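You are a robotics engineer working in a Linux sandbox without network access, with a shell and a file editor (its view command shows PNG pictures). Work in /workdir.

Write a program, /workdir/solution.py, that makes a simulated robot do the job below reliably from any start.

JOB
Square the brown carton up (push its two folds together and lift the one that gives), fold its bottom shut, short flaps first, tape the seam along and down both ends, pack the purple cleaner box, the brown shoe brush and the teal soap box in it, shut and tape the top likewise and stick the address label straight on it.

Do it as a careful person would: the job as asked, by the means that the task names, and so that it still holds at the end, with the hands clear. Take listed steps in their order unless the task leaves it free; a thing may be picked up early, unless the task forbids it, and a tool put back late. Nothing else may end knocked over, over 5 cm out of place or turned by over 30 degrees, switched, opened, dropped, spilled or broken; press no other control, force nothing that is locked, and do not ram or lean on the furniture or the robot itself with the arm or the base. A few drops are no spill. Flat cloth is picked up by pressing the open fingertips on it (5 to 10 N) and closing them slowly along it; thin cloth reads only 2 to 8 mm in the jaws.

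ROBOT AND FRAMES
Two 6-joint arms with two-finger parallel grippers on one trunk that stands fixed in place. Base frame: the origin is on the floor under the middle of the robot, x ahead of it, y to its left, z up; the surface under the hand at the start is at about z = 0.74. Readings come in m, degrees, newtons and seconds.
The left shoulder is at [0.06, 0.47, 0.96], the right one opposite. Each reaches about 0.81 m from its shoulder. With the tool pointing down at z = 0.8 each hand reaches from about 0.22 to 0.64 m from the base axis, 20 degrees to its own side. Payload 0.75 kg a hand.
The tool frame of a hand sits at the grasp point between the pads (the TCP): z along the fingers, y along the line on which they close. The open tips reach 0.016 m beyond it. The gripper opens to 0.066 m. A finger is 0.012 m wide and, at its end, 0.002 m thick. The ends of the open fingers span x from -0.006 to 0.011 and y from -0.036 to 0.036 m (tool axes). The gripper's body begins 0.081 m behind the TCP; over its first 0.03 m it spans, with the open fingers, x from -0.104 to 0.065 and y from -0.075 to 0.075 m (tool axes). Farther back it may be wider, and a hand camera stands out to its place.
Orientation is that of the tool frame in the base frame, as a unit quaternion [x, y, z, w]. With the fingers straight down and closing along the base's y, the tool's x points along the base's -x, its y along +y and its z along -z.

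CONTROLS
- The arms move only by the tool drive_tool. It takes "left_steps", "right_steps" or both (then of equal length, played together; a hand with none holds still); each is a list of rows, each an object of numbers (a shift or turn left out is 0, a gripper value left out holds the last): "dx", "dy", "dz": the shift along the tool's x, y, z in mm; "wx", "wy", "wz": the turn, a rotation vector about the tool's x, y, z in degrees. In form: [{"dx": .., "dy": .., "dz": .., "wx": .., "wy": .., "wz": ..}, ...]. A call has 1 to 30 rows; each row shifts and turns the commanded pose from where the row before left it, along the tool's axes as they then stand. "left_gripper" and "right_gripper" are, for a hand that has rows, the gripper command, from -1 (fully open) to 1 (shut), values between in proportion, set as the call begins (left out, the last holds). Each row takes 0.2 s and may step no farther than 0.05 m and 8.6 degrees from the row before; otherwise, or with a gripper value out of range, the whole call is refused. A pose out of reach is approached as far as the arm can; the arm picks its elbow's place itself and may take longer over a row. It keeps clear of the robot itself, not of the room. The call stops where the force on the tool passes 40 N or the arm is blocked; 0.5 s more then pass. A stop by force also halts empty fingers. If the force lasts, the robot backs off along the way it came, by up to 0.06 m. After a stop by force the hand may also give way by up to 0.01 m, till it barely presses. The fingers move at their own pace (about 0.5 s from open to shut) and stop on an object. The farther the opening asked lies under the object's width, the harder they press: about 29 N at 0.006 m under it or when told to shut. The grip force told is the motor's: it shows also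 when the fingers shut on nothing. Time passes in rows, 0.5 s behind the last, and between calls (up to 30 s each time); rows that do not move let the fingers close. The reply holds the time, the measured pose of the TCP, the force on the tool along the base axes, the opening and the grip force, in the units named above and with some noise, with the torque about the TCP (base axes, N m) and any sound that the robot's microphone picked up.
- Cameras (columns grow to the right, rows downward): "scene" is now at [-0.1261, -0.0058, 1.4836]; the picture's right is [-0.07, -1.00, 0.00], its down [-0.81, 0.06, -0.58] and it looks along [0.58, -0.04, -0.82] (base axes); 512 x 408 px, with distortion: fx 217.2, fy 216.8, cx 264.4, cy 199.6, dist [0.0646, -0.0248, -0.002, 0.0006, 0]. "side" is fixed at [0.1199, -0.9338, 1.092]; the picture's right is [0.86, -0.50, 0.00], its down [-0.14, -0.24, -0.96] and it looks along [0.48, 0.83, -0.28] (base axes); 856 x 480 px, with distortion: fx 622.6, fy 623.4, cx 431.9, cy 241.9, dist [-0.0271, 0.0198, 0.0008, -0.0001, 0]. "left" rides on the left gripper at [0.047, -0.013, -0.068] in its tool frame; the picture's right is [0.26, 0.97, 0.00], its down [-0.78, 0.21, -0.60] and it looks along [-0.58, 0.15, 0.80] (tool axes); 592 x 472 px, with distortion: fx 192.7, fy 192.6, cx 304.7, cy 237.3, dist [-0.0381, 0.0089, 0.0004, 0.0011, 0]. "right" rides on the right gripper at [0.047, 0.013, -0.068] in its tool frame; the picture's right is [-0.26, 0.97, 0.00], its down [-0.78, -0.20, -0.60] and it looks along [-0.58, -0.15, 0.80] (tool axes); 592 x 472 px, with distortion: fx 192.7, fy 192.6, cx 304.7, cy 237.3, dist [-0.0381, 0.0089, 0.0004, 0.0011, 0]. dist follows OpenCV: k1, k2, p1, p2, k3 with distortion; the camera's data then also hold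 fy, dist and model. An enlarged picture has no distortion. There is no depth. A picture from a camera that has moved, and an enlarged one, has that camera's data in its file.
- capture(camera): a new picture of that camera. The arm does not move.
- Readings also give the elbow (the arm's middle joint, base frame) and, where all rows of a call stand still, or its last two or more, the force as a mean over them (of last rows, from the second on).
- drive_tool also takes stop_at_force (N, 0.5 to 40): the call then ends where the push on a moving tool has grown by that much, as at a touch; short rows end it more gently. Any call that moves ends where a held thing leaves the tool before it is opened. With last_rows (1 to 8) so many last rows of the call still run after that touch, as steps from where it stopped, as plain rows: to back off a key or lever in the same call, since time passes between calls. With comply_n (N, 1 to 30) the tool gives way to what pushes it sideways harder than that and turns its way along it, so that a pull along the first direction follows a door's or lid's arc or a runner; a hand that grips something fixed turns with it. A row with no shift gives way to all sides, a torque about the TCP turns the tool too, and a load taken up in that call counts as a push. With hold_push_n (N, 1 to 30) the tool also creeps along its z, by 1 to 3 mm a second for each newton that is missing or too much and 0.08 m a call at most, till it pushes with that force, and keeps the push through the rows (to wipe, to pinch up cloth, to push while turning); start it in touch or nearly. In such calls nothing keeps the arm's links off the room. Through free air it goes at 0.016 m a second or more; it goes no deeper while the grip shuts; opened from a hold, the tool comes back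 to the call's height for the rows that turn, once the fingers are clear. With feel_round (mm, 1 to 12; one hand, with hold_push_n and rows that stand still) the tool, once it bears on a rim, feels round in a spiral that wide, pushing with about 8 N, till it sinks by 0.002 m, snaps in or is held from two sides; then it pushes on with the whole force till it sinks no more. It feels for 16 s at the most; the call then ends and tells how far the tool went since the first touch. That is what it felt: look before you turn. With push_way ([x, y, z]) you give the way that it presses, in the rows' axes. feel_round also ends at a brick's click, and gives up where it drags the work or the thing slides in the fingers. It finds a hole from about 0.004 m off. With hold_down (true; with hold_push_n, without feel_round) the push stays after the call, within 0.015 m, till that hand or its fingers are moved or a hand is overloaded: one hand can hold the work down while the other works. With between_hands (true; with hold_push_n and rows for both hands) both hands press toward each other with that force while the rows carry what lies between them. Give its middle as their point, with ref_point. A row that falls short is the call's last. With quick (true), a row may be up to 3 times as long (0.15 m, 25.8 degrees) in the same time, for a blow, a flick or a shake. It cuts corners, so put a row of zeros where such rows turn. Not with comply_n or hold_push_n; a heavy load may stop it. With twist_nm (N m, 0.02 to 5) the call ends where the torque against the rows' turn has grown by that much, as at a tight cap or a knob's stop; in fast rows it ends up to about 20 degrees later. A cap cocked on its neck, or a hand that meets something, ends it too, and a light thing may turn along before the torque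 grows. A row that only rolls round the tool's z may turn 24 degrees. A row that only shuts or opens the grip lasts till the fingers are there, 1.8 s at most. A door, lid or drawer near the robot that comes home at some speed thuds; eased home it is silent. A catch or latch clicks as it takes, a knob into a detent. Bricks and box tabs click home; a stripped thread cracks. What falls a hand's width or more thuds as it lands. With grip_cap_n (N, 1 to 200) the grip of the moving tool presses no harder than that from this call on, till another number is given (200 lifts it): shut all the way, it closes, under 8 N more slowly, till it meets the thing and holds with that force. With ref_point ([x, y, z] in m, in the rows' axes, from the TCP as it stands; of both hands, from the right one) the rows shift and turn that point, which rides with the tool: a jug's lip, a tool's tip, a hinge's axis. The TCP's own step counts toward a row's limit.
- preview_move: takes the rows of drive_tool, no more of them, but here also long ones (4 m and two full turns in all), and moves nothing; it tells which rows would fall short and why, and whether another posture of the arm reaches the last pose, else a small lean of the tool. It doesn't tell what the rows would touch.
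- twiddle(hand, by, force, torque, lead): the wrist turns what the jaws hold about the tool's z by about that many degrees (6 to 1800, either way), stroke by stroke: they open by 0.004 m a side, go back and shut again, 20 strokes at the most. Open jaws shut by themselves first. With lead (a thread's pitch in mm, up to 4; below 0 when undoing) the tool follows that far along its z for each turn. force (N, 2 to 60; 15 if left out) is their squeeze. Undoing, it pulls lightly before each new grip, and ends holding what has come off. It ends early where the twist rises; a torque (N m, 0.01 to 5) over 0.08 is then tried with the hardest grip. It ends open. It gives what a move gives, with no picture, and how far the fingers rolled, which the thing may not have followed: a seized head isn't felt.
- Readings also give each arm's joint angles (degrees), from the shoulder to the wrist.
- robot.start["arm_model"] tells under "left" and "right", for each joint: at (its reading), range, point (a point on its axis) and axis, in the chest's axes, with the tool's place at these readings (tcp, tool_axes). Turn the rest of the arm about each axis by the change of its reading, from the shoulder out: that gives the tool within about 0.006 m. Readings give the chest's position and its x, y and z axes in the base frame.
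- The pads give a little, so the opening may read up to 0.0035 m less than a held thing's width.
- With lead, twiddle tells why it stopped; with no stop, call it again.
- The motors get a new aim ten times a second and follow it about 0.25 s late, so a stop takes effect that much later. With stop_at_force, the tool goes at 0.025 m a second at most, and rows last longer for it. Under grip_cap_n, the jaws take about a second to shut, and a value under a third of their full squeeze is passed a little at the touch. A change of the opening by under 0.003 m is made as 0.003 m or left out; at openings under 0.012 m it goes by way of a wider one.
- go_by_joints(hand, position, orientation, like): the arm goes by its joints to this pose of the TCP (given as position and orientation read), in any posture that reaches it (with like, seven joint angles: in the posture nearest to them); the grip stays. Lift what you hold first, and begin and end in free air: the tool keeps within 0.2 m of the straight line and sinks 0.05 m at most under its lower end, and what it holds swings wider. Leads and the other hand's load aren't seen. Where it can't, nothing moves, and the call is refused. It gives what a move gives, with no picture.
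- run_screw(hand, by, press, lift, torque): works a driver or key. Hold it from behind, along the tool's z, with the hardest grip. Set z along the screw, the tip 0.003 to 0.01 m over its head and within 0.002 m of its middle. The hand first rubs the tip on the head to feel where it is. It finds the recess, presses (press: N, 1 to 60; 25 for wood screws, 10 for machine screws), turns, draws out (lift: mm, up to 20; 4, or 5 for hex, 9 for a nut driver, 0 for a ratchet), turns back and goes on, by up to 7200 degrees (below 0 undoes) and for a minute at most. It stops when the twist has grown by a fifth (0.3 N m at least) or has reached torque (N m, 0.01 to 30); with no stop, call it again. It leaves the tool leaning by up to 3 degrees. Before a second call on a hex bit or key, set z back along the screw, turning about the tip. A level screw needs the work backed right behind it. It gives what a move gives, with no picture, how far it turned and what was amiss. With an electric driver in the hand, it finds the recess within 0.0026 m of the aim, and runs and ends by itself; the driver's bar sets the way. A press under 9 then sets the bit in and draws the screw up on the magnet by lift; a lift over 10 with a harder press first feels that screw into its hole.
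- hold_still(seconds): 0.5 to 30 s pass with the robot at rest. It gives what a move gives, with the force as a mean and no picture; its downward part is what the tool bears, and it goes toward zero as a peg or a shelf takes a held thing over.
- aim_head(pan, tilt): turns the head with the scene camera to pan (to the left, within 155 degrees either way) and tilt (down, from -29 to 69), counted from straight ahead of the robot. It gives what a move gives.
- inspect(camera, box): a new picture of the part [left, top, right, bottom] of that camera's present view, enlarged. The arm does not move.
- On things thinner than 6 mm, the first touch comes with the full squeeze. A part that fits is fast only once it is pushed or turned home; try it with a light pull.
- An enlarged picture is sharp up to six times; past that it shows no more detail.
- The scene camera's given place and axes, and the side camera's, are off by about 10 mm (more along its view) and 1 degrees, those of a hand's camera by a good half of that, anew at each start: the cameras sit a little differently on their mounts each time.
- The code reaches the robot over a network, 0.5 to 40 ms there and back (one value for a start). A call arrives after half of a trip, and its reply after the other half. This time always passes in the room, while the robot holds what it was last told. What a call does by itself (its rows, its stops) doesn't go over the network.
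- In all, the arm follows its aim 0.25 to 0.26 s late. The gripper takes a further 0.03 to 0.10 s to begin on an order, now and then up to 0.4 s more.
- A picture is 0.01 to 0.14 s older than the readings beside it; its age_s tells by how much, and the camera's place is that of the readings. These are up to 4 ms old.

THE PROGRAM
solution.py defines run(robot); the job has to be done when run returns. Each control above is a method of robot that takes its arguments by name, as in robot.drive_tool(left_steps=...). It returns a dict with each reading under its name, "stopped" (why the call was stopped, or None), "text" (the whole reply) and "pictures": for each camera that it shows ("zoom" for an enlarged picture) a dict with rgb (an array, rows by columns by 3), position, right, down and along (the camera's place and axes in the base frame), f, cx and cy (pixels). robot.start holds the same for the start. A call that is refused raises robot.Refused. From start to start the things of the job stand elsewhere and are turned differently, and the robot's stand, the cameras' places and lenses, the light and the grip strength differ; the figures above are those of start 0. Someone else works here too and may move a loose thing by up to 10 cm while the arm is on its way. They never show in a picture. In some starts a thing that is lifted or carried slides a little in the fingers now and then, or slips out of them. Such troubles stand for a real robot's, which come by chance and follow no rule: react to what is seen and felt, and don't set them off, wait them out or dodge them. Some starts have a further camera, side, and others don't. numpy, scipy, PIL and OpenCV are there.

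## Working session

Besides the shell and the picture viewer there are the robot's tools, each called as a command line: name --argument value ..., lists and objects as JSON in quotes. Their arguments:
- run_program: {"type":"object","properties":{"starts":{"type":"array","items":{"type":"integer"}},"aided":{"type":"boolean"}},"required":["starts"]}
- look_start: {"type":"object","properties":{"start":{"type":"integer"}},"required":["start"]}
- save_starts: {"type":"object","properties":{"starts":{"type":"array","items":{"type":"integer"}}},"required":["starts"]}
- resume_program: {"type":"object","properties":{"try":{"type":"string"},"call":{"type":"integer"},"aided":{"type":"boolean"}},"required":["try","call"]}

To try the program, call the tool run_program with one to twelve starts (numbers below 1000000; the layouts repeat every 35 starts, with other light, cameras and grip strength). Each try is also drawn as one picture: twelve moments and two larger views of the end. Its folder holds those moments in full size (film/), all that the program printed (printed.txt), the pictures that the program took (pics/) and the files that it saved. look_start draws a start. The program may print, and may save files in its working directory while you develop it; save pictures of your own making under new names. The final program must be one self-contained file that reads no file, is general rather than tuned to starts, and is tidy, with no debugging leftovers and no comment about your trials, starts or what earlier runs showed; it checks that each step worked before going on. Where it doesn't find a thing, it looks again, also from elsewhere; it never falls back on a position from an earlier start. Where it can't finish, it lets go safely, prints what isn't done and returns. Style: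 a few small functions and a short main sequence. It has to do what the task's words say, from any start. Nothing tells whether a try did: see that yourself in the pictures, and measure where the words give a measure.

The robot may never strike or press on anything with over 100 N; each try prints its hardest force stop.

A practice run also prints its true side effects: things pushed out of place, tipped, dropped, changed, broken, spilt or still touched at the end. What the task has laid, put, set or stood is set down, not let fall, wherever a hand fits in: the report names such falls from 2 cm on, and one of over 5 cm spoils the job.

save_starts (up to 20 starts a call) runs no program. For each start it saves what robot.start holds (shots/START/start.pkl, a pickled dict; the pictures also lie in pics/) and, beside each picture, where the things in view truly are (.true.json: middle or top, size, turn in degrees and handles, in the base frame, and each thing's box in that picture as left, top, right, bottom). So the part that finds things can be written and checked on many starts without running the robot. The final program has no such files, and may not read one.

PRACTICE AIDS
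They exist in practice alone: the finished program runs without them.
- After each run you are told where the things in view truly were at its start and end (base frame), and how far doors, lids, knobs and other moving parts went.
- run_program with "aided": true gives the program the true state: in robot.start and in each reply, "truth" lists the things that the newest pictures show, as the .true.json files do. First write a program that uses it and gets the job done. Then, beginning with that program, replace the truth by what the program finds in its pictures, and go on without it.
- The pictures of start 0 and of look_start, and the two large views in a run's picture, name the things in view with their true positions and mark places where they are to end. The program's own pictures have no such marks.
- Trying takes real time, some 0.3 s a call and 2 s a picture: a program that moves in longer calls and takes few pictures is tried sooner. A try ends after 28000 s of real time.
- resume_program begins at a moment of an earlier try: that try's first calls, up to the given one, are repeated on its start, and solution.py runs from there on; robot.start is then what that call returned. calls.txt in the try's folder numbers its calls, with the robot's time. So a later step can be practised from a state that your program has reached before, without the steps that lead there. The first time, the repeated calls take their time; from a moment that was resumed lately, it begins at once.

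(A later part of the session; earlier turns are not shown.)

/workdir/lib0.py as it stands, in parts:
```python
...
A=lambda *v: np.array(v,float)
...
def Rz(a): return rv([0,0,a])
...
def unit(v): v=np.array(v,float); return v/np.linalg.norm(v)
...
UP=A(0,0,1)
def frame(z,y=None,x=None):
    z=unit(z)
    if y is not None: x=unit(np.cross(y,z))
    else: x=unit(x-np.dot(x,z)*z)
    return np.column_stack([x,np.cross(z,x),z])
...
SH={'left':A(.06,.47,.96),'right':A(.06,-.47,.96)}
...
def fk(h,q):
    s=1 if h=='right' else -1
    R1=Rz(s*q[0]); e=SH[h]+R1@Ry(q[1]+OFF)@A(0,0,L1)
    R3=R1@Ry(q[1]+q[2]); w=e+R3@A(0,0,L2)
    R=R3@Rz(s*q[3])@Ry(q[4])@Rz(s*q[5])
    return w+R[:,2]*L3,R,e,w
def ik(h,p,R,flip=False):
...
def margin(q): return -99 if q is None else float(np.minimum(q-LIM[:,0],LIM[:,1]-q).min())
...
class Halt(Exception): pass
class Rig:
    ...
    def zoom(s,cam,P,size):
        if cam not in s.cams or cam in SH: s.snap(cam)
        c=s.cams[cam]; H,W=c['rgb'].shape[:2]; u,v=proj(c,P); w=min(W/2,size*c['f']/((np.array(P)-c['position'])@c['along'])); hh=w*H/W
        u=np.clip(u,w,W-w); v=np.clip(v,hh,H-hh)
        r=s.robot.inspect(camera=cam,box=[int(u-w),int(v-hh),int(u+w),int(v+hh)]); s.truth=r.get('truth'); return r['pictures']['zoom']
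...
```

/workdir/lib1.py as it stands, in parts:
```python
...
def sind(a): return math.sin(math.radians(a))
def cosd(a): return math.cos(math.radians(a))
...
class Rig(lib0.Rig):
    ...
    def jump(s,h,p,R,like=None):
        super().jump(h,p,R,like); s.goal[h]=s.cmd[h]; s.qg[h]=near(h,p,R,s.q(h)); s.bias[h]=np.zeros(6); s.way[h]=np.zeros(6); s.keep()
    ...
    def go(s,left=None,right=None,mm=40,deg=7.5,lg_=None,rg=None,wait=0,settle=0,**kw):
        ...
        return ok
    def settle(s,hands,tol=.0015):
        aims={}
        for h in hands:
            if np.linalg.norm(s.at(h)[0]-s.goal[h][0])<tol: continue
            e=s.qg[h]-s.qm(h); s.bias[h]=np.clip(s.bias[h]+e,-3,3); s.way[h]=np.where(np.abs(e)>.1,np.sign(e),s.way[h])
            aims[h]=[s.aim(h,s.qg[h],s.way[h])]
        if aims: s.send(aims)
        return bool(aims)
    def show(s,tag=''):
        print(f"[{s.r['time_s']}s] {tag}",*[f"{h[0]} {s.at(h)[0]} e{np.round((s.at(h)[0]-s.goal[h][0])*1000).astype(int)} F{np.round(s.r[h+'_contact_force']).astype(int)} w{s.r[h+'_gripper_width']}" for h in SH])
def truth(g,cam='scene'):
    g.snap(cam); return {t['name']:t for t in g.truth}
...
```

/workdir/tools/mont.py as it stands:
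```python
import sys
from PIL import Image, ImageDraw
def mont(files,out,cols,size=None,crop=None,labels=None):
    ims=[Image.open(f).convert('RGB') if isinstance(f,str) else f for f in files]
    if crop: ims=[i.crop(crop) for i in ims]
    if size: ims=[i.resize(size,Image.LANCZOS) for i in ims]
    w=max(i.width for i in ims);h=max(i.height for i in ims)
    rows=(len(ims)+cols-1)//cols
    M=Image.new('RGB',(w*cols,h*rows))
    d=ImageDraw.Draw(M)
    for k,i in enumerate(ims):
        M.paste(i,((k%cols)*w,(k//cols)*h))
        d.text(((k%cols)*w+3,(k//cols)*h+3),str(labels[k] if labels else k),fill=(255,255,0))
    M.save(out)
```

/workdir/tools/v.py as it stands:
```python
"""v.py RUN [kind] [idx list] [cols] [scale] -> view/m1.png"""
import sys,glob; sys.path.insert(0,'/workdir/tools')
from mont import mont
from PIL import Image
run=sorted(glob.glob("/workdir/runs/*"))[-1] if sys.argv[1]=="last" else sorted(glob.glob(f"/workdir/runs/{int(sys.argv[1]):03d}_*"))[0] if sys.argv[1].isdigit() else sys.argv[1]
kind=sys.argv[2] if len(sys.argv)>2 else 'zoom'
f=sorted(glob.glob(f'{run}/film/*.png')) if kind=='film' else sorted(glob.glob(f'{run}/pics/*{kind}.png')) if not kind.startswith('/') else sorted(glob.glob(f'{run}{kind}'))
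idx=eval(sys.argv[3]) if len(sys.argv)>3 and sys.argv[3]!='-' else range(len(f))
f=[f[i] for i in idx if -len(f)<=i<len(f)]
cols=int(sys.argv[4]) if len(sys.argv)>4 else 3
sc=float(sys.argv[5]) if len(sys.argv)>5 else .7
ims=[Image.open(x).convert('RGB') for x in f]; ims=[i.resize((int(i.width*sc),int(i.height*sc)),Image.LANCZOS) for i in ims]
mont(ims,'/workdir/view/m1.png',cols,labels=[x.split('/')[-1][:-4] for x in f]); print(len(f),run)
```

resume_program --try "015_start5" --call 35 --aided true

```text
start 5: the program ran to its end; ended at 82 s after 24 calls; force stops 0; side effects: none; picture: runs/024_start5/film.png
truly, at the start (base frame, m): brown carton middle [0.474, -0.001, 0.742], turned -88.0 degrees; purple cleaner box middle [0.288, 0.168, 0.761], turned -93.0 degrees; brown carton inside top [0.434, -0.002, 0.818], turned -88.0 degrees; brown shoe brush middle [0.436, 0.203, 0.756], turned -80.0 degrees; teal soap box middle [0.297, 0.042, 0.754], turned -168.0 degrees; address label middle [0.595, 0.175, 0.815], turned -94.0 degrees; brown carton front bottom flap middle [0.39, -0.003, 0.742], turned to 0.0 degrees (shut 90.0, open 0.0); brown carton back bottom flap middle [0.394, -0.153, 0.751], turned to 0.0 degrees (shut 90.0, open 0.0); brown carton left bottom flap middle [0.393, 0.032, 0.748], turned to 0.0 degrees (shut 90.0, open 0.0); brown carton left wall middle [0.473, 0.034, 0.748], turned to 2.0 degrees (shut 90.0, open 0.0); brown carton back wall middle [0.478, -0.151, 0.751], turned to 178.0 degrees (shut 90.0, open 0.0); label feeder middle [0.633, 0.172, 0.777], turned -94.0 degrees; brown carton left top flap middle [0.553, 0.036, 0.748], turned to 0.0 degrees (shut 90.0, open 0.0); brown carton front top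 flap middle [0.557, 0.001, 0.742], turned to 0.0 degrees (shut 90.0, open 0.0); brown carton back top flap middle [0.561, -0.149, 0.751], turned to 0.0 degrees (shut 90.0, open 0.0); folded teal t-shirt middle [0.428, 0.513, 0.771], turned -89.0 degrees
truly, at the end (base frame, m): brown carton middle [0.382, 0.006, 0.742], turned -98.0 degrees; purple cleaner box middle [0.309, 0.352, 0.761], turned 179.0 degrees; brown carton inside top [0.343, 0.012, 0.818], turned -98.0 degrees; brown shoe brush middle [0.449, 0.349, 0.756], turned 1.0 degrees; teal soap box middle [0.568, 0.348, 0.754], turned -179.0 degrees; address label middle [0.595, 0.175, 0.815], turned -94.0 degrees; brown carton left wall middle [0.393, 0.081, 0.81], turned to 61.4 degrees (shut 90.0, open 0.0); brown carton back wall middle [0.373, -0.065, 0.877], turned to 118.6 degrees (shut 90.0, open 0.0); brown carton left bottom flap middle [0.314, 0.092, 0.811], turned to -0.0 degrees (shut 90.0, open 0.0); brown carton left top flap middle [0.472, 0.07, 0.81], turned to 0.0 degrees (shut 90.0, open 0.0); brown carton right wall middle [0.362, -0.14, 0.809], turned to 61.4 degrees (shut 90.0, open 0.0); brown carton back top flap middle [0.456, -0.076, 0.877], turned to 0.1 degrees (shut 90.0, open 0.0); brown carton back bottom flap middle [0.29, -0.053, 0.877], turned to 0.0 degrees (shut 90.0, open 0.0); brown carton right top flap middle [0.442, -0.151, 0.809], turned to 0.3 degrees (shut 90.0, open 0.0); brown carton right bottom flap middle [0.283, -0.129, 0.809], turned to 0.2 degrees (shut 90.0, open 0.0); brown carton front bottom flap middle [0.299, 0.018, 0.742], turned to 0.2 degrees (shut 90.0, open 0.0)
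truly, parts that move: brown carton front bottom flap turns from 90 (shut) to 0 (open) degrees: 0 at the start, 0 to 0.2 on the way, 0.2 at the end; brown carton back bottom flap turns from 90 (shut) to 0 (open) degrees: 0 at the start, 0 to 0 on the way, 0 at the end; brown carton left bottom flap turns from 90 (shut) to 0 (open) degrees: 0 at the start, 0 to 0 on the way, -0 at the end; brown carton left wall turns from 90 (shut) to 0 (open) degrees: 2 at the start, 2 to 124.8 on the way, 61.4 at the end; brown carton back wall turns from 90 (shut) to 0 (open) degrees: 178 at the start, 55.2 to 178 on the way, 118.6 at the end; brown carton left top flap turns from 90 (shut) to 0 (open) degrees: 0 at the start, 0 to 0 on the way, 0 at the end; brown carton front top flap turns from 90 (shut) to 0 (open) degrees: 0 at the start, 0 to 0.6 on the way, 0.6 at the end; brown carton back top flap turns from 90 (shut) to 0 (open) degrees: 0 at the start, 0 to 0.1 on the way, 0.1 at the end
 e[ 5  8 -2] F[-10  18  11] w0.0 r [ 0.355 -0.239  0.778] e[ 1 -7 -3] F[-12 -17  12] w0.0661
     back b 0; back t 0; back wall 178; front b 0; front t 0; left b -0; left t 0; left wall 2
        brown carton {'centre': [0.386, 0.004, 0.742], 'yaw': -97.0, 'tilt': 0}
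[64.6s] 18 l [0.401 0.119 0.755] e[ 5  8 -2] F[-8 16 10] w0.0 r [ 0.355 -0.232  0.819] e[ 0 -7 -3] F[ -2 -10  -9] w0.0661
     back b 0; back t 0; back wall 164; front b 0; front t 0; left b -0; left t 0; left wall 16; right b 0
        brown carton {'centre': [0.386, 0.004, 0.744], 'yaw': -98.0, 'tilt': 1}
[67.4s] 60 l [0.398 0.127 0.755] e[ 1  4 -3] F[2 0 4] w0.0 r [ 0.362 -0.165  0.901] e[ 0 -2 -2] F[-10 -10   2] w0.0661
     back b 0; back t 0; back wall 124; front t 1; left b -0; left t 0; left wall 56; right b 0; right t 0; right wall 56
        brown carton {'centre': [0.384, 0.01, 0.742], 'yaw': -97.0, 'tilt': 0}
[69.2s] 90 l [0.398 0.129 0.776] e[ 0  4 -5] F[4 0 3] w0.0 r [ 0.371 -0.091  0.928] e[0 0 6] F[-11 -10   6] w0.0655
     back b 0; back t 0; back wall 89; front t 1; left b -0; left t 0; left wall 91; right b 0; right t 0; right wall 91
        brown carton {'centre': [0.383, 0.011, 0.753], 'yaw': -96.0, 'tilt': 6}
[70.3s] 100 l [0.397 0.133 0.779] e[-1  2 -1] F[  8  -5 -10] w0.0 r [ 0.374 -0.065  0.929] e[0 2 9] F[-9 -8  8] w0.0655
     back b 0; back t 0; back wall 78; front b 0; left b -0; left t 0; left wall 102; right b 0; right t 0; right wall 102
        brown carton {'centre': [0.384, 0.011, 0.754], 'yaw': -96.0, 'tilt': 6}
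[73.3s] top l [0.408 0.212 0.802] e[0 2 1] F[  9  -2 -10] w0.0 r [ 0.38  -0.003  0.906] e[-1  5 10] F[-7 -7  5] w0.0655
     back b 0; back t 0; back wall 55; front b 0; left b -0; left t 0; left wall 125; right b 0; right t 0; right wall 125
        brown carton {'centre': [0.382, 0.001, 0.742], 'yaw': -96.0, 'tilt': 0}
[76.6s] off l [0.408 0.212 0.802] e[0 2 1] F[ 8 -2 -8] w0.0 r [ 0.36  -0.178  0.975] e[ 0 -1 -1] F[12  8 -1] w0.0661
     back b 0; back t 0; back wall 119; front b 0; left b -0; left t 0; left wall 61; right b 0; right t 0; right wall 61
        brown carton {'centre': [0.382, 0.006, 0.742], 'yaw': -98.0, 'tilt': 0}
[82.2s] later l [0.408 0.213 0.802] e[0 2 2] F[ 5 -1 -8] w0.0 r [ 0.359 -0.179  0.975] e[-1 -2 -1] F[ 8  6 -2] w0.0661
     back b 0; back t 0; back wall 119; front b 0; left b -0; left t 0; left wall 61; right b 0; right t 0; right wall 61
        brown carton {'centre': [0.382, 0.006, 0.742], 'yaw': -98.0, 'tilt': 0}
```

```bash
cd /workdir && python3 tools/v.py last zoom "range(1,9)" 4 0.65
```

```text
8 /workdir/runs/024_start5
```

View /workdir/view/m1.png

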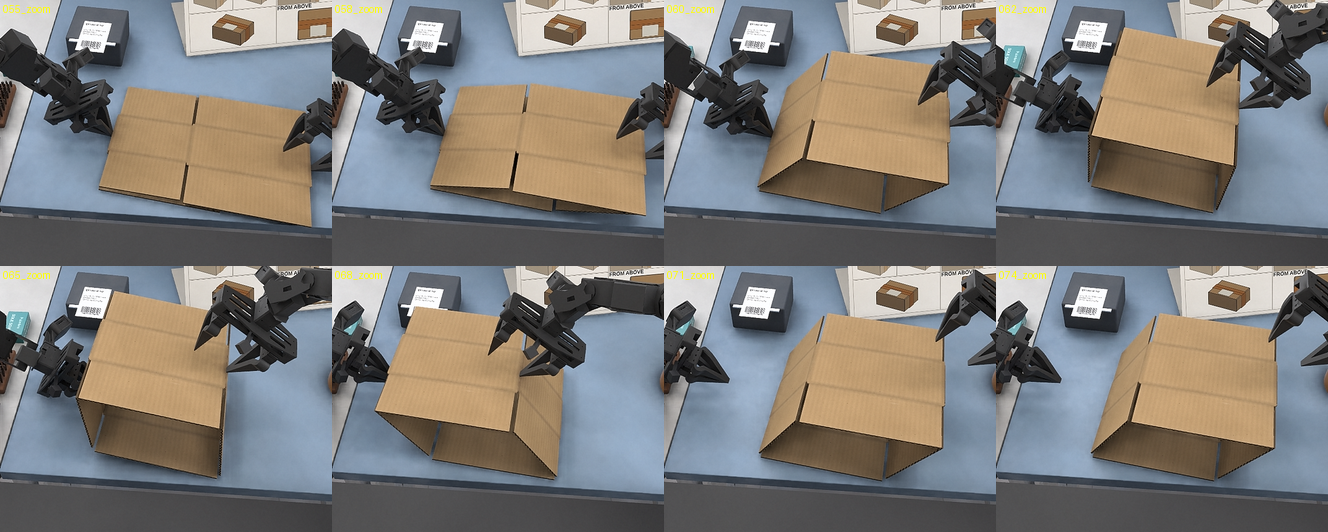

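```bash
cd /workdir
tail -8 runs/024*/calls.txt
cat > solution.py <<'E'
import sys
sys.path.insert(0,'/workdir')
from exp2 import *
@guard
def run(robot):
    g=Rig(robot); g.watch=[]
    u=Rz(-97)@A(1,0,0); v=np.cross(UP,u); o=A(.383,.002,Z)
    def W(s,t,a,h,w):
        R=frame(-s*u*sind(t)-UP*cosd(t),x=-v); return tip(o+u*a+UP*h+s*R[:,1]*w,R)
    def C(th,r=.146): return W(1,35,.11+r*cosd(th),.004+r*sind(th),.033)
    def ang(tag):
        T=truth(g); g.show(f"{tag} {[t['now'] for n,t in T.items() if n[-9:] in('left wall','ight wall')]}")
    g.go(left=(A(.4,.3,.9),None))
    g.r=robot.hold_still(seconds=20); ang('held')
    g.go(right=[C(115,.16),C(100,.165),C(85,.17),C(70,.175),C(55,.18)],mm=25); ang('off')
    # press on top face by cradle
    def K(th): return W(1,20,.11+(.15-.024/sind(th))*cosd(th),.004+.15*sind(th)-.026,.033)
    g.go(left=W(-1,62,-.118,.03,0),right=W(1,20,.215,.11,.033))
    g.go(right=[K(t) for t in(65,75,85,95,102)],mm=15); ang('102')
    g.go(left=(A(.4,.32,.92),None))
    g.go(right=[K(t) for t in(110,120,130,140,150)],mm=15); ang('150'); g.zoom('scene',o,.3)
    g.go(right=[C(135,.17),C(115,.18),C(100,.18),C(85,.18),C(70,.185)],mm=25); ang('off'); g.zoom('scene',o,.3)
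E
```

```text
52 70.4 s inspect
53 71.5 s drive_tool
54 73.3 s drive_tool
55 73.3 s inspect
56 76.6 s drive_tool
57 76.7 s inspect
58 82.2 s hold_still
59 82.2 s inspect
```

resume_program --try "024_start5" --call 55 --aided true

```text
start 5: the program ran to its end; ended at 110 s after 15 calls; force stops 0; side effects: none; picture: runs/025_start5/film.png
truly, at the start (base frame, m): brown carton middle [0.474, -0.001, 0.742], turned -88.0 degrees; purple cleaner box middle [0.288, 0.168, 0.761], turned -93.0 degrees; brown carton inside top [0.434, -0.002, 0.818], turned -88.0 degrees; brown shoe brush middle [0.436, 0.203, 0.756], turned -80.0 degrees; teal soap box middle [0.297, 0.042, 0.754], turned -168.0 degrees; address label middle [0.595, 0.175, 0.815], turned -94.0 degrees; brown carton front bottom flap middle [0.39, -0.003, 0.742], turned to 0.0 degrees (shut 90.0, open 0.0); brown carton back bottom flap middle [0.394, -0.153, 0.751], turned to 0.0 degrees (shut 90.0, open 0.0); brown carton left bottom flap middle [0.393, 0.032, 0.748], turned to 0.0 degrees (shut 90.0, open 0.0); brown carton left wall middle [0.473, 0.034, 0.748], turned to 2.0 degrees (shut 90.0, open 0.0); brown carton back wall middle [0.478, -0.151, 0.751], turned to 178.0 degrees (shut 90.0, open 0.0); label feeder middle [0.633, 0.172, 0.777], turned -94.0 degrees; brown carton left top flap middle [0.553, 0.036, 0.748], turned to 0.0 degrees (shut 90.0, open 0.0); brown carton front top flap middle [0.557, 0.001, 0.742], turned to 0.0 degrees (shut 90.0, open 0.0); brown carton back top flap middle [0.561, -0.149, 0.751], turned to 0.0 degrees (shut 90.0, open 0.0); folded teal t-shirt middle [0.428, 0.513, 0.771], turned -89.0 degrees
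truly, at the end (base frame, m): brown carton middle [0.378, 0.151, 0.742], turned -85.0 degrees; purple cleaner box middle [0.309, 0.352, 0.761], turned 179.0 degrees; brown carton inside top [0.339, 0.148, 0.818], turned -85.0 degrees; brown shoe brush middle [0.449, 0.349, 0.756], turned 1.0 degrees; teal soap box middle [0.568, 0.348, 0.754], turned -179.0 degrees; address label middle [0.595, 0.175, 0.815], turned -94.0 degrees; brown carton left wall middle [0.37, 0.251, 0.818], turned to 81.2 degrees (shut 90.0, open 0.0); brown carton left top flap middle [0.449, 0.258, 0.818], turned to 0.0 degrees (shut 90.0, open 0.0); brown carton left bottom flap middle [0.29, 0.244, 0.818], turned to -0.0 degrees (shut 90.0, open 0.0); brown carton back wall middle [0.38, 0.128, 0.894], turned to 98.8 degrees (shut 90.0, open 0.0); brown carton back top flap middle [0.464, 0.135, 0.894], turned to 0.1 degrees (shut 90.0, open 0.0); brown carton right bottom flap middle [0.309, 0.022, 0.817], turned to 0.2 degrees (shut 90.0, open 0.0); brown carton right wall middle [0.389, 0.028, 0.818], turned to 81.2 degrees (shut 90.0, open 0.0); brown carton back bottom flap middle [0.297, 0.121, 0.894], turned to 0.0 degrees (shut 90.0, open 0.0); folded teal t-shirt middle [0.428, 0.513, 0.771], turned -89.0 degrees; brown carton front top flap middle [0.462, 0.158, 0.742], turned to 1.0 degrees (shut 90.0, open 0.0)
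truly, parts that move: brown carton front bottom flap turns from 90 (shut) to 0 (open) degrees: 0 at the start, 0 to 0.2 on the way, 0.1 at the end; brown carton back bottom flap turns from 90 (shut) to 0 (open) degrees: 0 at the start, 0 to 0 on the way, 0 at the end; brown carton left bottom flap turns from 90 (shut) to 0 (open) degrees: 0 at the start, 0 to 0 on the way, -0 at the end; brown carton left wall turns from 90 (shut) to 0 (open) degrees: 2 at the start, 2 to 128.9 on the way, 81.2 at the end; brown carton back wall turns from 90 (shut) to 0 (open) degrees: 178 at the start, 51.1 to 178 on the way, 98.8 at the end; brown carton left top flap turns from 90 (shut) to 0 (open) degrees: 0 at the start, 0 to 0 on the way, 0 at the end; brown carton front top flap turns from 90 (shut) to 0 (open) degrees: 0 at the start, 0 to 1 on the way, 1 at the end; brown carton back top flap turns from 90 (shut) to 0 (open) degrees: 0 at the start, 0 to 0.1 on the way, 0.1 at the end
state from /workdir/runs/024_start5/rig.pkl
[95.2s] held [127.3, 127.3] l [0.397 0.301 0.901] e[-3  1  1] F[ 3  0 -4] w0.0 r [ 0.381 -0.003  0.901] e[-1  6  5] F[-2 -1  4] w0.0655
[97.7s] off [80.6, 80.6] l [0.397 0.301 0.902] e[-3  1  2] F[ 3 -1 -4] w0.0 r [ 0.359 -0.191  0.922] e[ 0  1 -1] F[11  7 -2] w0.0661
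[102.7s] 102 [109.3, 109.3] l [0.412 0.147 0.775] e[13 14 -3] F[-4 22  6] w0.0 r [ 0.39  -0.082  0.882] e[ 14 -26  -9] F[-13 -38   0] w0.0619
[107.2s] 150 [128.8, 128.8] l [0.399 0.323 0.921] e[-1  3  1] F[-1 -1 -6] w0.0 r [0.382 0.007 0.82 ] e[-1  1  1] F[4 3 6] w0.0661
[110.4s] off [81.2, 81.2] l [0.4   0.323 0.922] e[0 3 2] F[ 0  0 -6] w0.0 r [ 0.362 -0.152  0.949] e[-2  0 -1] F[10  8 -2] w0.0661
```

```bash
cd /workdir && python3 tools/v.py last zoom "[-2,-1]" 2 0.8
```

```text
2 /workdir/runs/025_start5
```

View /workdir/view/m1.png

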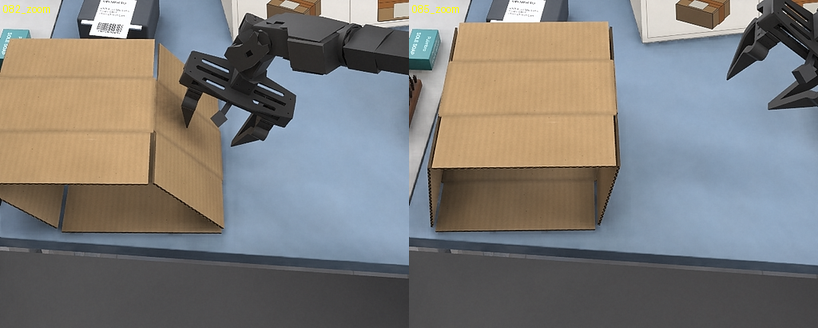

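```bash
cd /workdir
cat >> exp2.py <<'E'
def cpose(T):
    th=[t['now'] if 'left' in n or 'right' in n else 180-t['now'] for n,t in T.items() if n.endswith(' wall')]; th=th[0] if th else 90
    e=A(cosd(th),0,sind(th)); n=A(-sind(th),0,cosd(th)); V=A(0,1,0)
    mid={'front':-.075*e-A(0,0,.002),'back':.075*e+A(0,0,.002),'left':A(-.11,0,0)+.002*n,'right':A(.11,0,0)-.002*n}
    P=[];Q=[]
    for k,m in mid.items():
        w=T.get('brown carton' if k=='front' else f'brown carton {k} wall')
        if w: P.append(m); Q.append(w['centre'])
        for f,s in(('top',1),('bottom',-1)):
            t=T.get(f'brown carton {k} {f} flap')
            if t: P.append(m+V*s*(.046 if k in('front','back') else .042)); Q.append(t['pivot'])
    P,Q=np.array(P),np.array(Q); R=Rot.align_vectors(Q-Q.mean(0),P-P.mean(0))[0].as_matrix(); c=Q.mean(0)-R@P.mean(0)
    return c,R,th
def where(g,tag='',P=A(.38,0,.82),size=.25):
    g.zoom('scene',P,size); T={t['name']:t for t in g.truth}; c,M,th=cpose(T)
    print(f"[{g.r['time_s']}s]",tag,'c',c,'u',M[:,0],'v',M[:,1],'th',th,'|',' '.join(f"{n[13]}{n.split()[3][0]}{t['now']:.0f}" for n,t in sorted(T.items()) if n.endswith(' flap')))
    for n,t in T.items():
        if n not in KNOWN and 'now' not in t and ('tape' in n or 'carton' in n): print('      ',t)
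    g.T=T; return c,M,th
def squeeze(c,u,phi,half,t=50):
    fwd=np.cross(UP,u); n=fwd*cosd(phi)-UP*sind(phi)
    return {h:tip(c+s*u*half,frame(-s*u*sind(t)+n*cosd(t),x=s*u)) for h,s in(('left',-1),('right',1))}
def roll(g,c,u,h1,to,phis=(45,135),u2=A(0,-1,0),pre=.006):
    u=unit([u[0],u[1],0]); half=.114+.004
    def path(L): return {h:[x[h] for x in L] for h in SH}
    g.go(**path([squeeze(c+UP*.05,u,phis[0],half+.05),squeeze(c,u,phis[0],half+.025)]),lg_=-1,rg=-1,settle=1)
    g.go(**squeeze(c,u,phis[0],half-pre),mm=8); g.show('squeezed')
    end=A(*to,Z+h1); L=[]
    for k in np.linspace(0,1,7):
        p=c+(end-c)*k; p[2]=Z+.16
        L.append(squeeze(p,unit(u+(u2-u)*k),phis[0]+(phis[1]-phis[0])*k,half-pre))
    L.append(squeeze(end+UP*.01,u2,phis[1],half-pre))
    g.go(**path(L[:4]),mm=25); g.show('mid'); where(g,'mid')
    g.go(**path(L[4:]),mm=25)
    g.go(**squeeze(end,u2,phis[1],half-pre),mm=8); g.show('down')
    g.go(**path([squeeze(end,u2,phis[1],half+.02),squeeze(end+UP*.04,u2,phis[1],half+.06)]),mm=15)
E
cat > solution.py <<'E'
import sys
sys.path.insert(0,'/workdir')
from exp2 import *
@guard
def run(robot):
    g=Rig(robot); g.watch=[]
    u=Rz(-97)@A(1,0,0); v=np.cross(UP,u); o=A(.383,.002,Z)
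    def W(s,t,a,h,w):
        R=frame(-s*u*sind(t)-UP*cosd(t),x=-v); return tip(o+u*a+UP*h+s*R[:,1]*w,R)
    def C(th,r=.146): return W(1,35,.11+r*cosd(th),.004+r*sind(th),.033)
    g.go(left=(A(.4,.33,.92),None))
    g.go(right=[C(132),C(140)],mm=15); where(g,'bent')
    g.r=robot.hold_still(seconds=12); where(g,'held')
    g.go(right=[C(128,.16),C(115,.17),C(100,.175),C(85,.18),C(70,.185)],mm=25); c,M,th=where(g,'off')
    roll(g,c,M[:,0],.121,(.38,0)); where(g,'rolled')
E
```

```text
(no output)
```

resume_program --try "024_start5" --call 55 --aided true

```text
start 5: the program ran to its end; ended at 91 s after 8 calls; force stops 0; side effects: none; picture: runs/026_start5/film.png
truly, at the start (base frame, m): brown carton middle [0.474, -0.001, 0.742], turned -88.0 degrees; purple cleaner box middle [0.288, 0.168, 0.761], turned -93.0 degrees; brown carton inside top [0.434, -0.002, 0.818], turned -88.0 degrees; brown shoe brush middle [0.436, 0.203, 0.756], turned -80.0 degrees; teal soap box middle [0.297, 0.042, 0.754], turned -168.0 degrees; address label middle [0.595, 0.175, 0.815], turned -94.0 degrees; brown carton front bottom flap middle [0.39, -0.003, 0.742], turned to 0.0 degrees (shut 90.0, open 0.0); brown carton back bottom flap middle [0.394, -0.153, 0.751], turned to 0.0 degrees (shut 90.0, open 0.0); brown carton left bottom flap middle [0.393, 0.032, 0.748], turned to 0.0 degrees (shut 90.0, open 0.0); brown carton left wall middle [0.473, 0.034, 0.748], turned to 2.0 degrees (shut 90.0, open 0.0); brown carton back wall middle [0.478, -0.151, 0.751], turned to 178.0 degrees (shut 90.0, open 0.0); label feeder middle [0.633, 0.172, 0.777], turned -94.0 degrees; brown carton left top flap middle [0.553, 0.036, 0.748], turned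 to 0.0 degrees (shut 90.0, open 0.0); brown carton front top flap middle [0.557, 0.001, 0.742], turned to 0.0 degrees (shut 90.0, open 0.0); brown carton back top flap middle [0.561, -0.149, 0.751], turned to 0.0 degrees (shut 90.0, open 0.0); folded teal t-shirt middle [0.428, 0.513, 0.771], turned -89.0 degrees
truly, at the end (base frame, m): brown carton middle [0.381, 0.0, 0.742], turned -100.0 degrees; purple cleaner box middle [0.309, 0.352, 0.761], turned 179.0 degrees; brown shoe brush middle [0.449, 0.349, 0.756], turned 1.0 degrees; teal soap box middle [0.568, 0.348, 0.754], turned -179.0 degrees; address label middle [0.595, 0.175, 0.815], turned -94.0 degrees; brown carton right wall middle [0.362, -0.107, 0.819], turned to 92.6 degrees (shut 90.0, open 0.0); brown carton right top flap middle [0.441, -0.12, 0.818], turned to 0.3 degrees (shut 90.0, open 0.0); brown carton right bottom flap middle [0.283, -0.093, 0.818], turned to 0.2 degrees (shut 90.0, open 0.0); brown carton back wall middle [0.382, 0.007, 0.895], turned to 87.4 degrees (shut 90.0, open 0.0); brown carton back top flap middle [0.465, -0.008, 0.895], turned to 0.1 degrees (shut 90.0, open 0.0); brown carton back bottom flap middle [0.299, 0.021, 0.895], turned to 0.0 degrees (shut 90.0, open 0.0); folded teal t-shirt middle [0.428, 0.513, 0.771], turned -89.0 degrees; brown carton left wall middle [0.401, 0.114, 0.819], turned to 92.6 degrees (shut 90.0, open 0.0); brown carton left bottom flap middle [0.322, 0.127, 0.819], turned to -0.0 degrees (shut 90.0, open 0.0); folded teal t-shirt middle [0.431, 0.517, 0.75], turned -91.0 degrees; brown carton left top flap middle [0.479, 0.1, 0.819], turned to 0.0 degrees (shut 90.0, open 0.0)
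truly, parts that move: brown carton front bottom flap turns from 90 (shut) to 0 (open) degrees: 0 at the start, 0 to 0.2 on the way, 0.2 at the end; brown carton back bottom flap turns from 90 (shut) to 0 (open) degrees: 0 at the start, 0 to 0 on the way, 0 at the end; brown carton left bottom flap turns from 90 (shut) to 0 (open) degrees: 0 at the start, 0 to 0 on the way, -0 at the end; brown carton left wall turns from 90 (shut) to 0 (open) degrees: 2 at the start, 2 to 135 on the way, 92.6 at the end; brown carton back wall turns from 90 (shut) to 0 (open) degrees: 178 at the start, 45 to 178 on the way, 87.4 at the end; brown carton left top flap turns from 90 (shut) to 0 (open) degrees: 0 at the start, 0 to 0 on the way, 0 at the end; brown carton front top flap turns from 90 (shut) to 0 (open) degrees: 0 at the start, 0 to 0.5 on the way, 0.5 at the end; brown carton back top flap turns from 90 (shut) to 0 (open) degrees: 0 at the start, 0 to 0.1 on the way, 0.1 at the end
state from /workdir/runs/024_start5/rig.pkl
[76.2s] bent c [0.394 0.06  0.796] u [-0.154 -0.988  0.003] v [ 0.988 -0.154 -0.001] th 135.0 | bb0 bt0 fb0 ft0 lt0 rb0 rt0
[88.8s] held c [0.394 0.062 0.796] u [-0.157 -0.988  0.003] v [ 0.988 -0.157 -0.002] th 135.0 | bb0 bt0 fb0 ft0 lt0 rb0 rt0
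[91.4s] off c [0.381 0.004 0.818] u [-0.172 -0.985 -0.002] v [ 0.985 -0.172  0.   ] th 92.6 | bb0 bt0 lb-0 rb0 rt0
HALT IK left way 0 row 15/18 [  20.546   16.28   130.177  105.409   43.624 -179.646] [0.405 0.182 0.876]
```

```bash
cd /workdir && python3 tools/v.py last zoom "[-4,-3,-2,-1]" 4 0.65
```

```text
4 /workdir/runs/026_start5
```

View /workdir/view/m1.png

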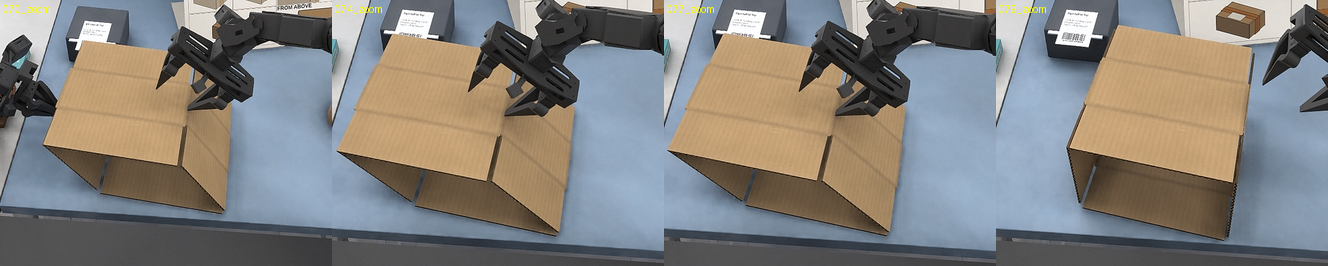

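```bash
cd /workdir; tail -2 runs/026*/calls.txt; python3 - <<'E'
from exp2 import *
for t in(50,60):
  for phi,z in((20,.83),(45,.82),(90,.9),(135,.86),(135,.79)):
    W=squeeze(A(.38,0,z),A(0,-1,0),phi,.114,t)
    print(t,phi,*[ik(h,*W[h]).round() for h in SH],'|',*[ik(h,W[h][0],W[h][1]@Rz(180)).round() for h in SH])
print(ik('left',A(.4,.33,.92),Rx(-62)@DOWN))
E
```

```text
62 91.4 s drive_tool
63 91.4 s inspect
50 20 [ 45.  34. 136. 173.  68. 107.] [ 45.  34. 136. 173.  68. 107.] | [ 45.  34. 136. 173.  68. -73.] [ 45.  34. 136. 173.  68. -73.]
50 45 [ 41.  27. 133. 156.  44. 136.] [ 41.  27. 133. 156.  44. 136.] | [ 41.  27. 133. 156.  44. -44.] [ 41.  27. 133. 156.  44. -44.]
50 90 [  31.   16.  113.   70.   45. -110.] [  31.   16.  113.   70.   45. -110.] | [ 31.  16. 113.  70.  45.  70.] [ 31.  16. 113.  70.  45.  70.]
50 135 [ 24.  39.  93.  65.  77. -77.] [ 24.  39.  93.  65.  77. -77.] | [ 24.  39.  93.  65.  77. 103.] [ 24.  39.  93.  65.  77. 103.]
50 135 [ 24.  48.  91.  67.  74. -85.] [ 24.  48.  91.  67.  74. -85.] | [24. 48. 91. 67. 74. 95.] [24. 48. 91. 67. 74. 95.]
60 20 [ 38.  37. 134. 155.  72. 111.] [ 38.  37. 134. 155.  72. 111.] | [ 38.  37. 134. 155.  72. -69.] [ 38.  37. 134. 155.  72. -69.]
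60 45 [ 35.  32. 131. 142.  55. 142.] [ 35.  32. 131. 142.  55. 142.] | [ 35.  32. 131. 142.  55. -38.] [ 35.  32. 131. 142.  55. -38.]
60 90 [  28.   19.  117.   86.   50. -127.] [  28.   19.  117.   86.   50. -127.] | [ 28.  19. 117.  86.  50.  53.] [ 28.  19. 117.  86.  50.  53.]
60 135 [ 23.  38. 100.  76.  74. -87.] [ 23.  38. 100.  76.  74. -87.] | [ 23.  38. 100.  76.  74.  93.] [ 23.  38. 100.  76.  74.  93.]
60 135 [ 23.  48.  98.  79.  72. -95.] [ 23.  48.  98.  79.  72. -95.] | [23. 48. 98. 79. 72. 85.] [23. 48. 98. 79. 72. 85.]
[ -6.142  15.376 121.628  66.087  73.803 -45.085]
```

```bash
cd /workdir && python3 - <<'E'
s=open('lib1.py').read()
s=s.replace("""    def settle(s,hands""","""    def swing(s,left=None,right=None,**kw):
        W={}
        for h,w in(('left',left),('right',right)):
            if w is not None:
                q=ik(h,*w)
                if margin(q)<2: raise Halt(f'swing {h} {q}')
                W[h]=q
        n=max(1,math.ceil(max(np.abs(q-s.qg[h]).max() for h,q in W.items())/7))
        return s.go(**{h:[fk(h,s.qg[h]+(q-s.qg[h])*(i+1)/n)[:2] for i in range(n)] for h,q in W.items()},mm=45,deg=8.2,**kw)
    def settle(s,hands""")
open('lib1.py','w').write(s)
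s=open('exp2.py').read()
s=s.replace("x=s*u)) for h,s","x=-s*u)) for h,s")
s=s.replace("g.go(**path([squeeze(c+UP*.05,u,phis[0],half+.05),squeeze(c,u,phis[0],half+.025)]),lg_=-1,rg=-1,settle=1)","g.swing(**squeeze(c+UP*.07,u,phis[0],half+.06),lg_=-1,rg=-1); g.go(**squeeze(c,u,phis[0],half+.025),settle=1)")
open('exp2.py','w').write(s)
E
cat > solution.py <<'E'
import sys
sys.path.insert(0,'/workdir')
from exp2 import *
@guard
def run(robot):
    g=Rig(robot); c,M,th=where(g,'start')
    roll(g,c,M[:,0],.121,(.38,0)); where(g,'rolled')
E
```

```text
(no output)
```

resume_program --try "026_start5" --call 63 --aided true

```text
start 5: the program ran to its end; ended at 96 s after 3 calls; force stops 0; side effects: none; picture: runs/027_start5/film.png
truly, at the start (base frame, m): brown carton middle [0.474, -0.001, 0.742], turned -88.0 degrees; purple cleaner box middle [0.288, 0.168, 0.761], turned -93.0 degrees; brown carton inside top [0.434, -0.002, 0.818], turned -88.0 degrees; brown shoe brush middle [0.436, 0.203, 0.756], turned -80.0 degrees; teal soap box middle [0.297, 0.042, 0.754], turned -168.0 degrees; address label middle [0.595, 0.175, 0.815], turned -94.0 degrees; brown carton front bottom flap middle [0.39, -0.003, 0.742], turned to 0.0 degrees (shut 90.0, open 0.0); brown carton back bottom flap middle [0.394, -0.153, 0.751], turned to 0.0 degrees (shut 90.0, open 0.0); brown carton left bottom flap middle [0.393, 0.032, 0.748], turned to 0.0 degrees (shut 90.0, open 0.0); brown carton left wall middle [0.473, 0.034, 0.748], turned to 2.0 degrees (shut 90.0, open 0.0); brown carton back wall middle [0.478, -0.151, 0.751], turned to 178.0 degrees (shut 90.0, open 0.0); label feeder middle [0.633, 0.172, 0.777], turned -94.0 degrees;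 brown carton left top flap middle [0.553, 0.036, 0.748], turned to 0.0 degrees (shut 90.0, open 0.0); brown carton front top flap middle [0.557, 0.001, 0.742], turned to 0.0 degrees (shut 90.0, open 0.0); brown carton back top flap middle [0.561, -0.149, 0.751], turned to 0.0 degrees (shut 90.0, open 0.0); folded teal t-shirt middle [0.428, 0.513, 0.771], turned -89.0 degrees
truly, at the end (base frame, m): brown carton middle [0.381, 0.0, 0.742], turned -100.0 degrees; purple cleaner box middle [0.309, 0.352, 0.761], turned 179.0 degrees; brown shoe brush middle [0.449, 0.349, 0.756], turned 1.0 degrees; teal soap box middle [0.568, 0.348, 0.754], turned -179.0 degrees; address label middle [0.595, 0.175, 0.815], turned -94.0 degrees; brown carton right wall middle [0.362, -0.107, 0.819], turned to 92.6 degrees (shut 90.0, open 0.0); brown carton left wall middle [0.401, 0.114, 0.819], turned to 92.6 degrees (shut 90.0, open 0.0); brown carton left bottom flap middle [0.322, 0.127, 0.819], turned to -0.0 degrees (shut 90.0, open 0.0); brown carton right bottom flap middle [0.283, -0.093, 0.818], turned to 0.2 degrees (shut 90.0, open 0.0); brown carton right top flap middle [0.441, -0.12, 0.818], turned to 0.3 degrees (shut 90.0, open 0.0); brown carton left top flap middle [0.479, 0.1, 0.819], turned to 0.0 degrees (shut 90.0, open 0.0); brown carton back wall middle [0.382, 0.007, 0.895], turned to 87.4 degrees (shut 90.0, open 0.0); brown carton back bottom flap middle [0.299, 0.021, 0.895], turned to 0.0 degrees (shut 90.0, open 0.0); brown carton back top flap middle [0.465, -0.008, 0.895], turned to 0.1 degrees (shut 90.0, open 0.0); brown carton front bottom flap middle [0.298, 0.014, 0.742], turned to 0.2 degrees (shut 90.0, open 0.0); red tape gun middle [0.424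, -0.369, 0.769], turned -7.0 degrees
truly, parts that move: brown carton front bottom flap turns from 90 (shut) to 0 (open) degrees: 0 at the start, 0 to 0.2 on the way, 0.2 at the end; brown carton back bottom flap turns from 90 (shut) to 0 (open) degrees: 0 at the start, 0 to 0 on the way, 0 at the end; brown carton left bottom flap turns from 90 (shut) to 0 (open) degrees: 0 at the start, 0 to 0 on the way, -0 at the end; brown carton left wall turns from 90 (shut) to 0 (open) degrees: 2 at the start, 2 to 135 on the way, 92.6 at the end; brown carton back wall turns from 90 (shut) to 0 (open) degrees: 178 at the start, 45 to 178 on the way, 87.4 at the end; brown carton left top flap turns from 90 (shut) to 0 (open) degrees: 0 at the start, 0 to 0 on the way, 0 at the end; brown carton front top flap turns from 90 (shut) to 0 (open) degrees: 0 at the start, 0 to 0.5 on the way, 0.5 at the end; brown carton back top flap turns from 90 (shut) to 0 (open) degrees: 0 at the start, 0 to 0.1 on the way, 0.1 at the end
state from /workdir/runs/026_start5/rig.pkl
[91.4s] start c [0.381 0.004 0.818] u [-0.172 -0.985 -0.002] v [ 0.985 -0.172  0.   ] th 92.6 | bb0 bt0 lb-0 rb0 rt0
HALT IK right way 0 row 0/2 [ 45.149  15.221 144.85  174.47   43.107 -50.433] [ 0.347 -0.148  0.826]
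```

```bash
cd /workdir && python3 tools/v.py last zoom "[-2,-1]" 4 0.9
```

```text
2 /workdir/runs/027_start5
```

View /workdir/view/m1.png

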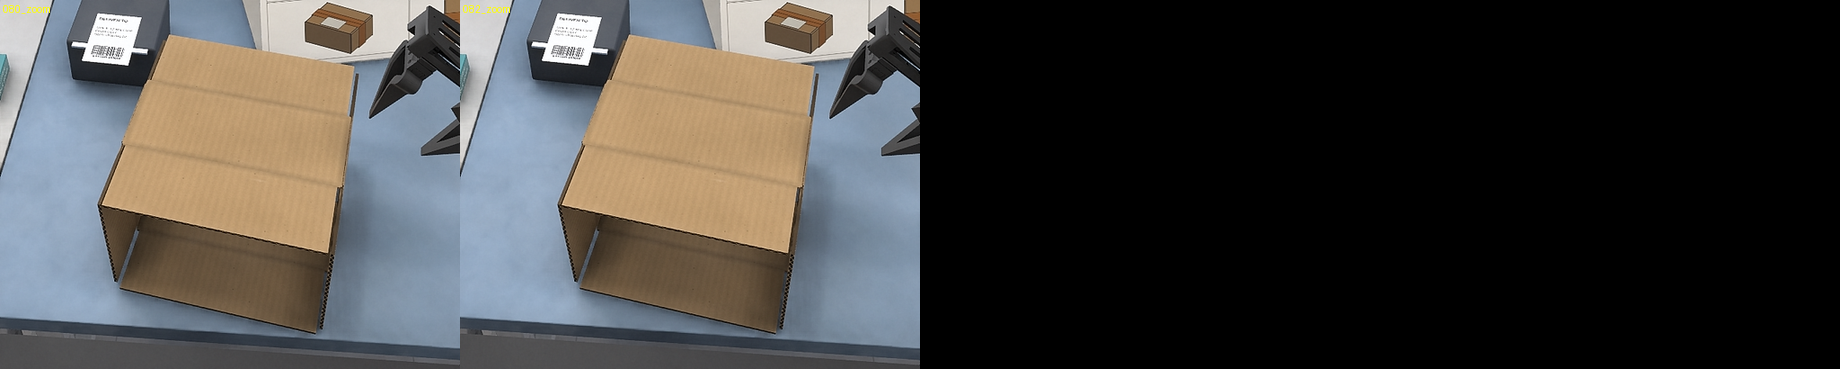

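```bash
cd /workdir && python3 - <<'E'
from exp2 import *
for t in(50,58,65,72):
  for p0 in(45,55,65):
    m=[]
    for x in(.33,.38,.44):
      mm=99
      for yaw in(-100,-90,-80):
        for y in(-.06,0):
          for phi,z,hh in((p0,.89,.18),(p0,.82,.114),(p0+45,.9,.114),(p0+90,.86,.114),(p0+90,.79,.114)):
            W=squeeze(A(x,y,z),Rz(yaw)@A(1,0,0),phi,hh,t)
            for h in SH:
                q=ik(h,*W[h]); mm=min(mm,margin(q),99 if q is None else q[4]-10)
      m.append(round(mm))
    print(t,p0,m,end=' | ')
  print()
E
```

```text
50 45 [-4, -4, -5] | 50 55 [-3, -5, -99] | 50 65 [-1, -2, -99] | 
58 45 [-4, -1, 0] | 58 55 [-2, 7, -6] | 58 65 [9, 3, -16] | 
65 45 [0, 9, 3] | 65 55 [7, 9, -2] | 65 65 [12, 5, -6] | 
72 45 [10, 12, 4] | 72 55 [14, 10, 1] | 72 65 [13, 7, -2] | 
```

```bash
cd /workdir && sed -i 's/x=-s\*u)) for h,s/x=s*u)) for h,s/' exp2.py && python3 - <<'E'
from exp2 import *
for t in(50,55,60):
  for p0 in(30,38,45):
    m=[]
    for x in(.33,.38,.44):
      mm=99
      for yaw in(-100,-90,-80):
        for y in(-.06,0):
          for phi,z,hh in((p0,.89,.18),(p0,.82,.114),(p0+25,.9,.114),(p0+45,.9,.114),(p0+90,.86,.114),(p0+90,.79,.114)):
            W=squeeze(A(x,y,z),Rz(yaw)@A(1,0,0),phi,hh,t)
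            for h in SH:
                q=ik(h,*W[h],True); mm=min(mm,margin(q),99 if q is None else -q[4]-10)
      m.append(round(mm))
    print(t,p0,m,end=' | ')
  print()
E
python3 - <<'E'
s=open('/workdir/lib1.py').read()
s=s.replace("def swing(s,left=None,right=None,**kw):","def swing(s,left=None,right=None,flip=False,**kw):")
s=s.replace("""                q=ik(h,*w)
                if margin(q)<2: raise Halt(f'swing {h} {q}')
""","""                q=ik(h,*w,flip)
                if margin(q)<2: raise Halt(f'swing {h} {q}')
                if (s.qg[h][4]<0)!=flip: s.jump(h,*w,like=q)
""")
open('/workdir/lib1.py','w').write(s)
s=open('/workdir/exp2.py').read()
s=s.replace("half+.06),lg_=-1,rg=-1); g.go","half+.06),flip=True,lg_=-1,rg=-1); g.go").replace("phi,half,t=50","phi,half,t=55").replace("phis=(45,135)","phis=(38,128)")
open('/workdir/exp2.py','w').write(s)
E
```

```text
50 30 [2, 6, 4] | 50 38 [3, 2, 1] | 50 45 [1, 3, -5] | 
55 30 [9, 12, 8] | 55 38 [11, 10, 3] | 55 45 [9, 10, -1] | 
60 30 [12, 17, 8] | 60 38 [13, 14, 5] | 60 45 [14, 12, 1] | 
```

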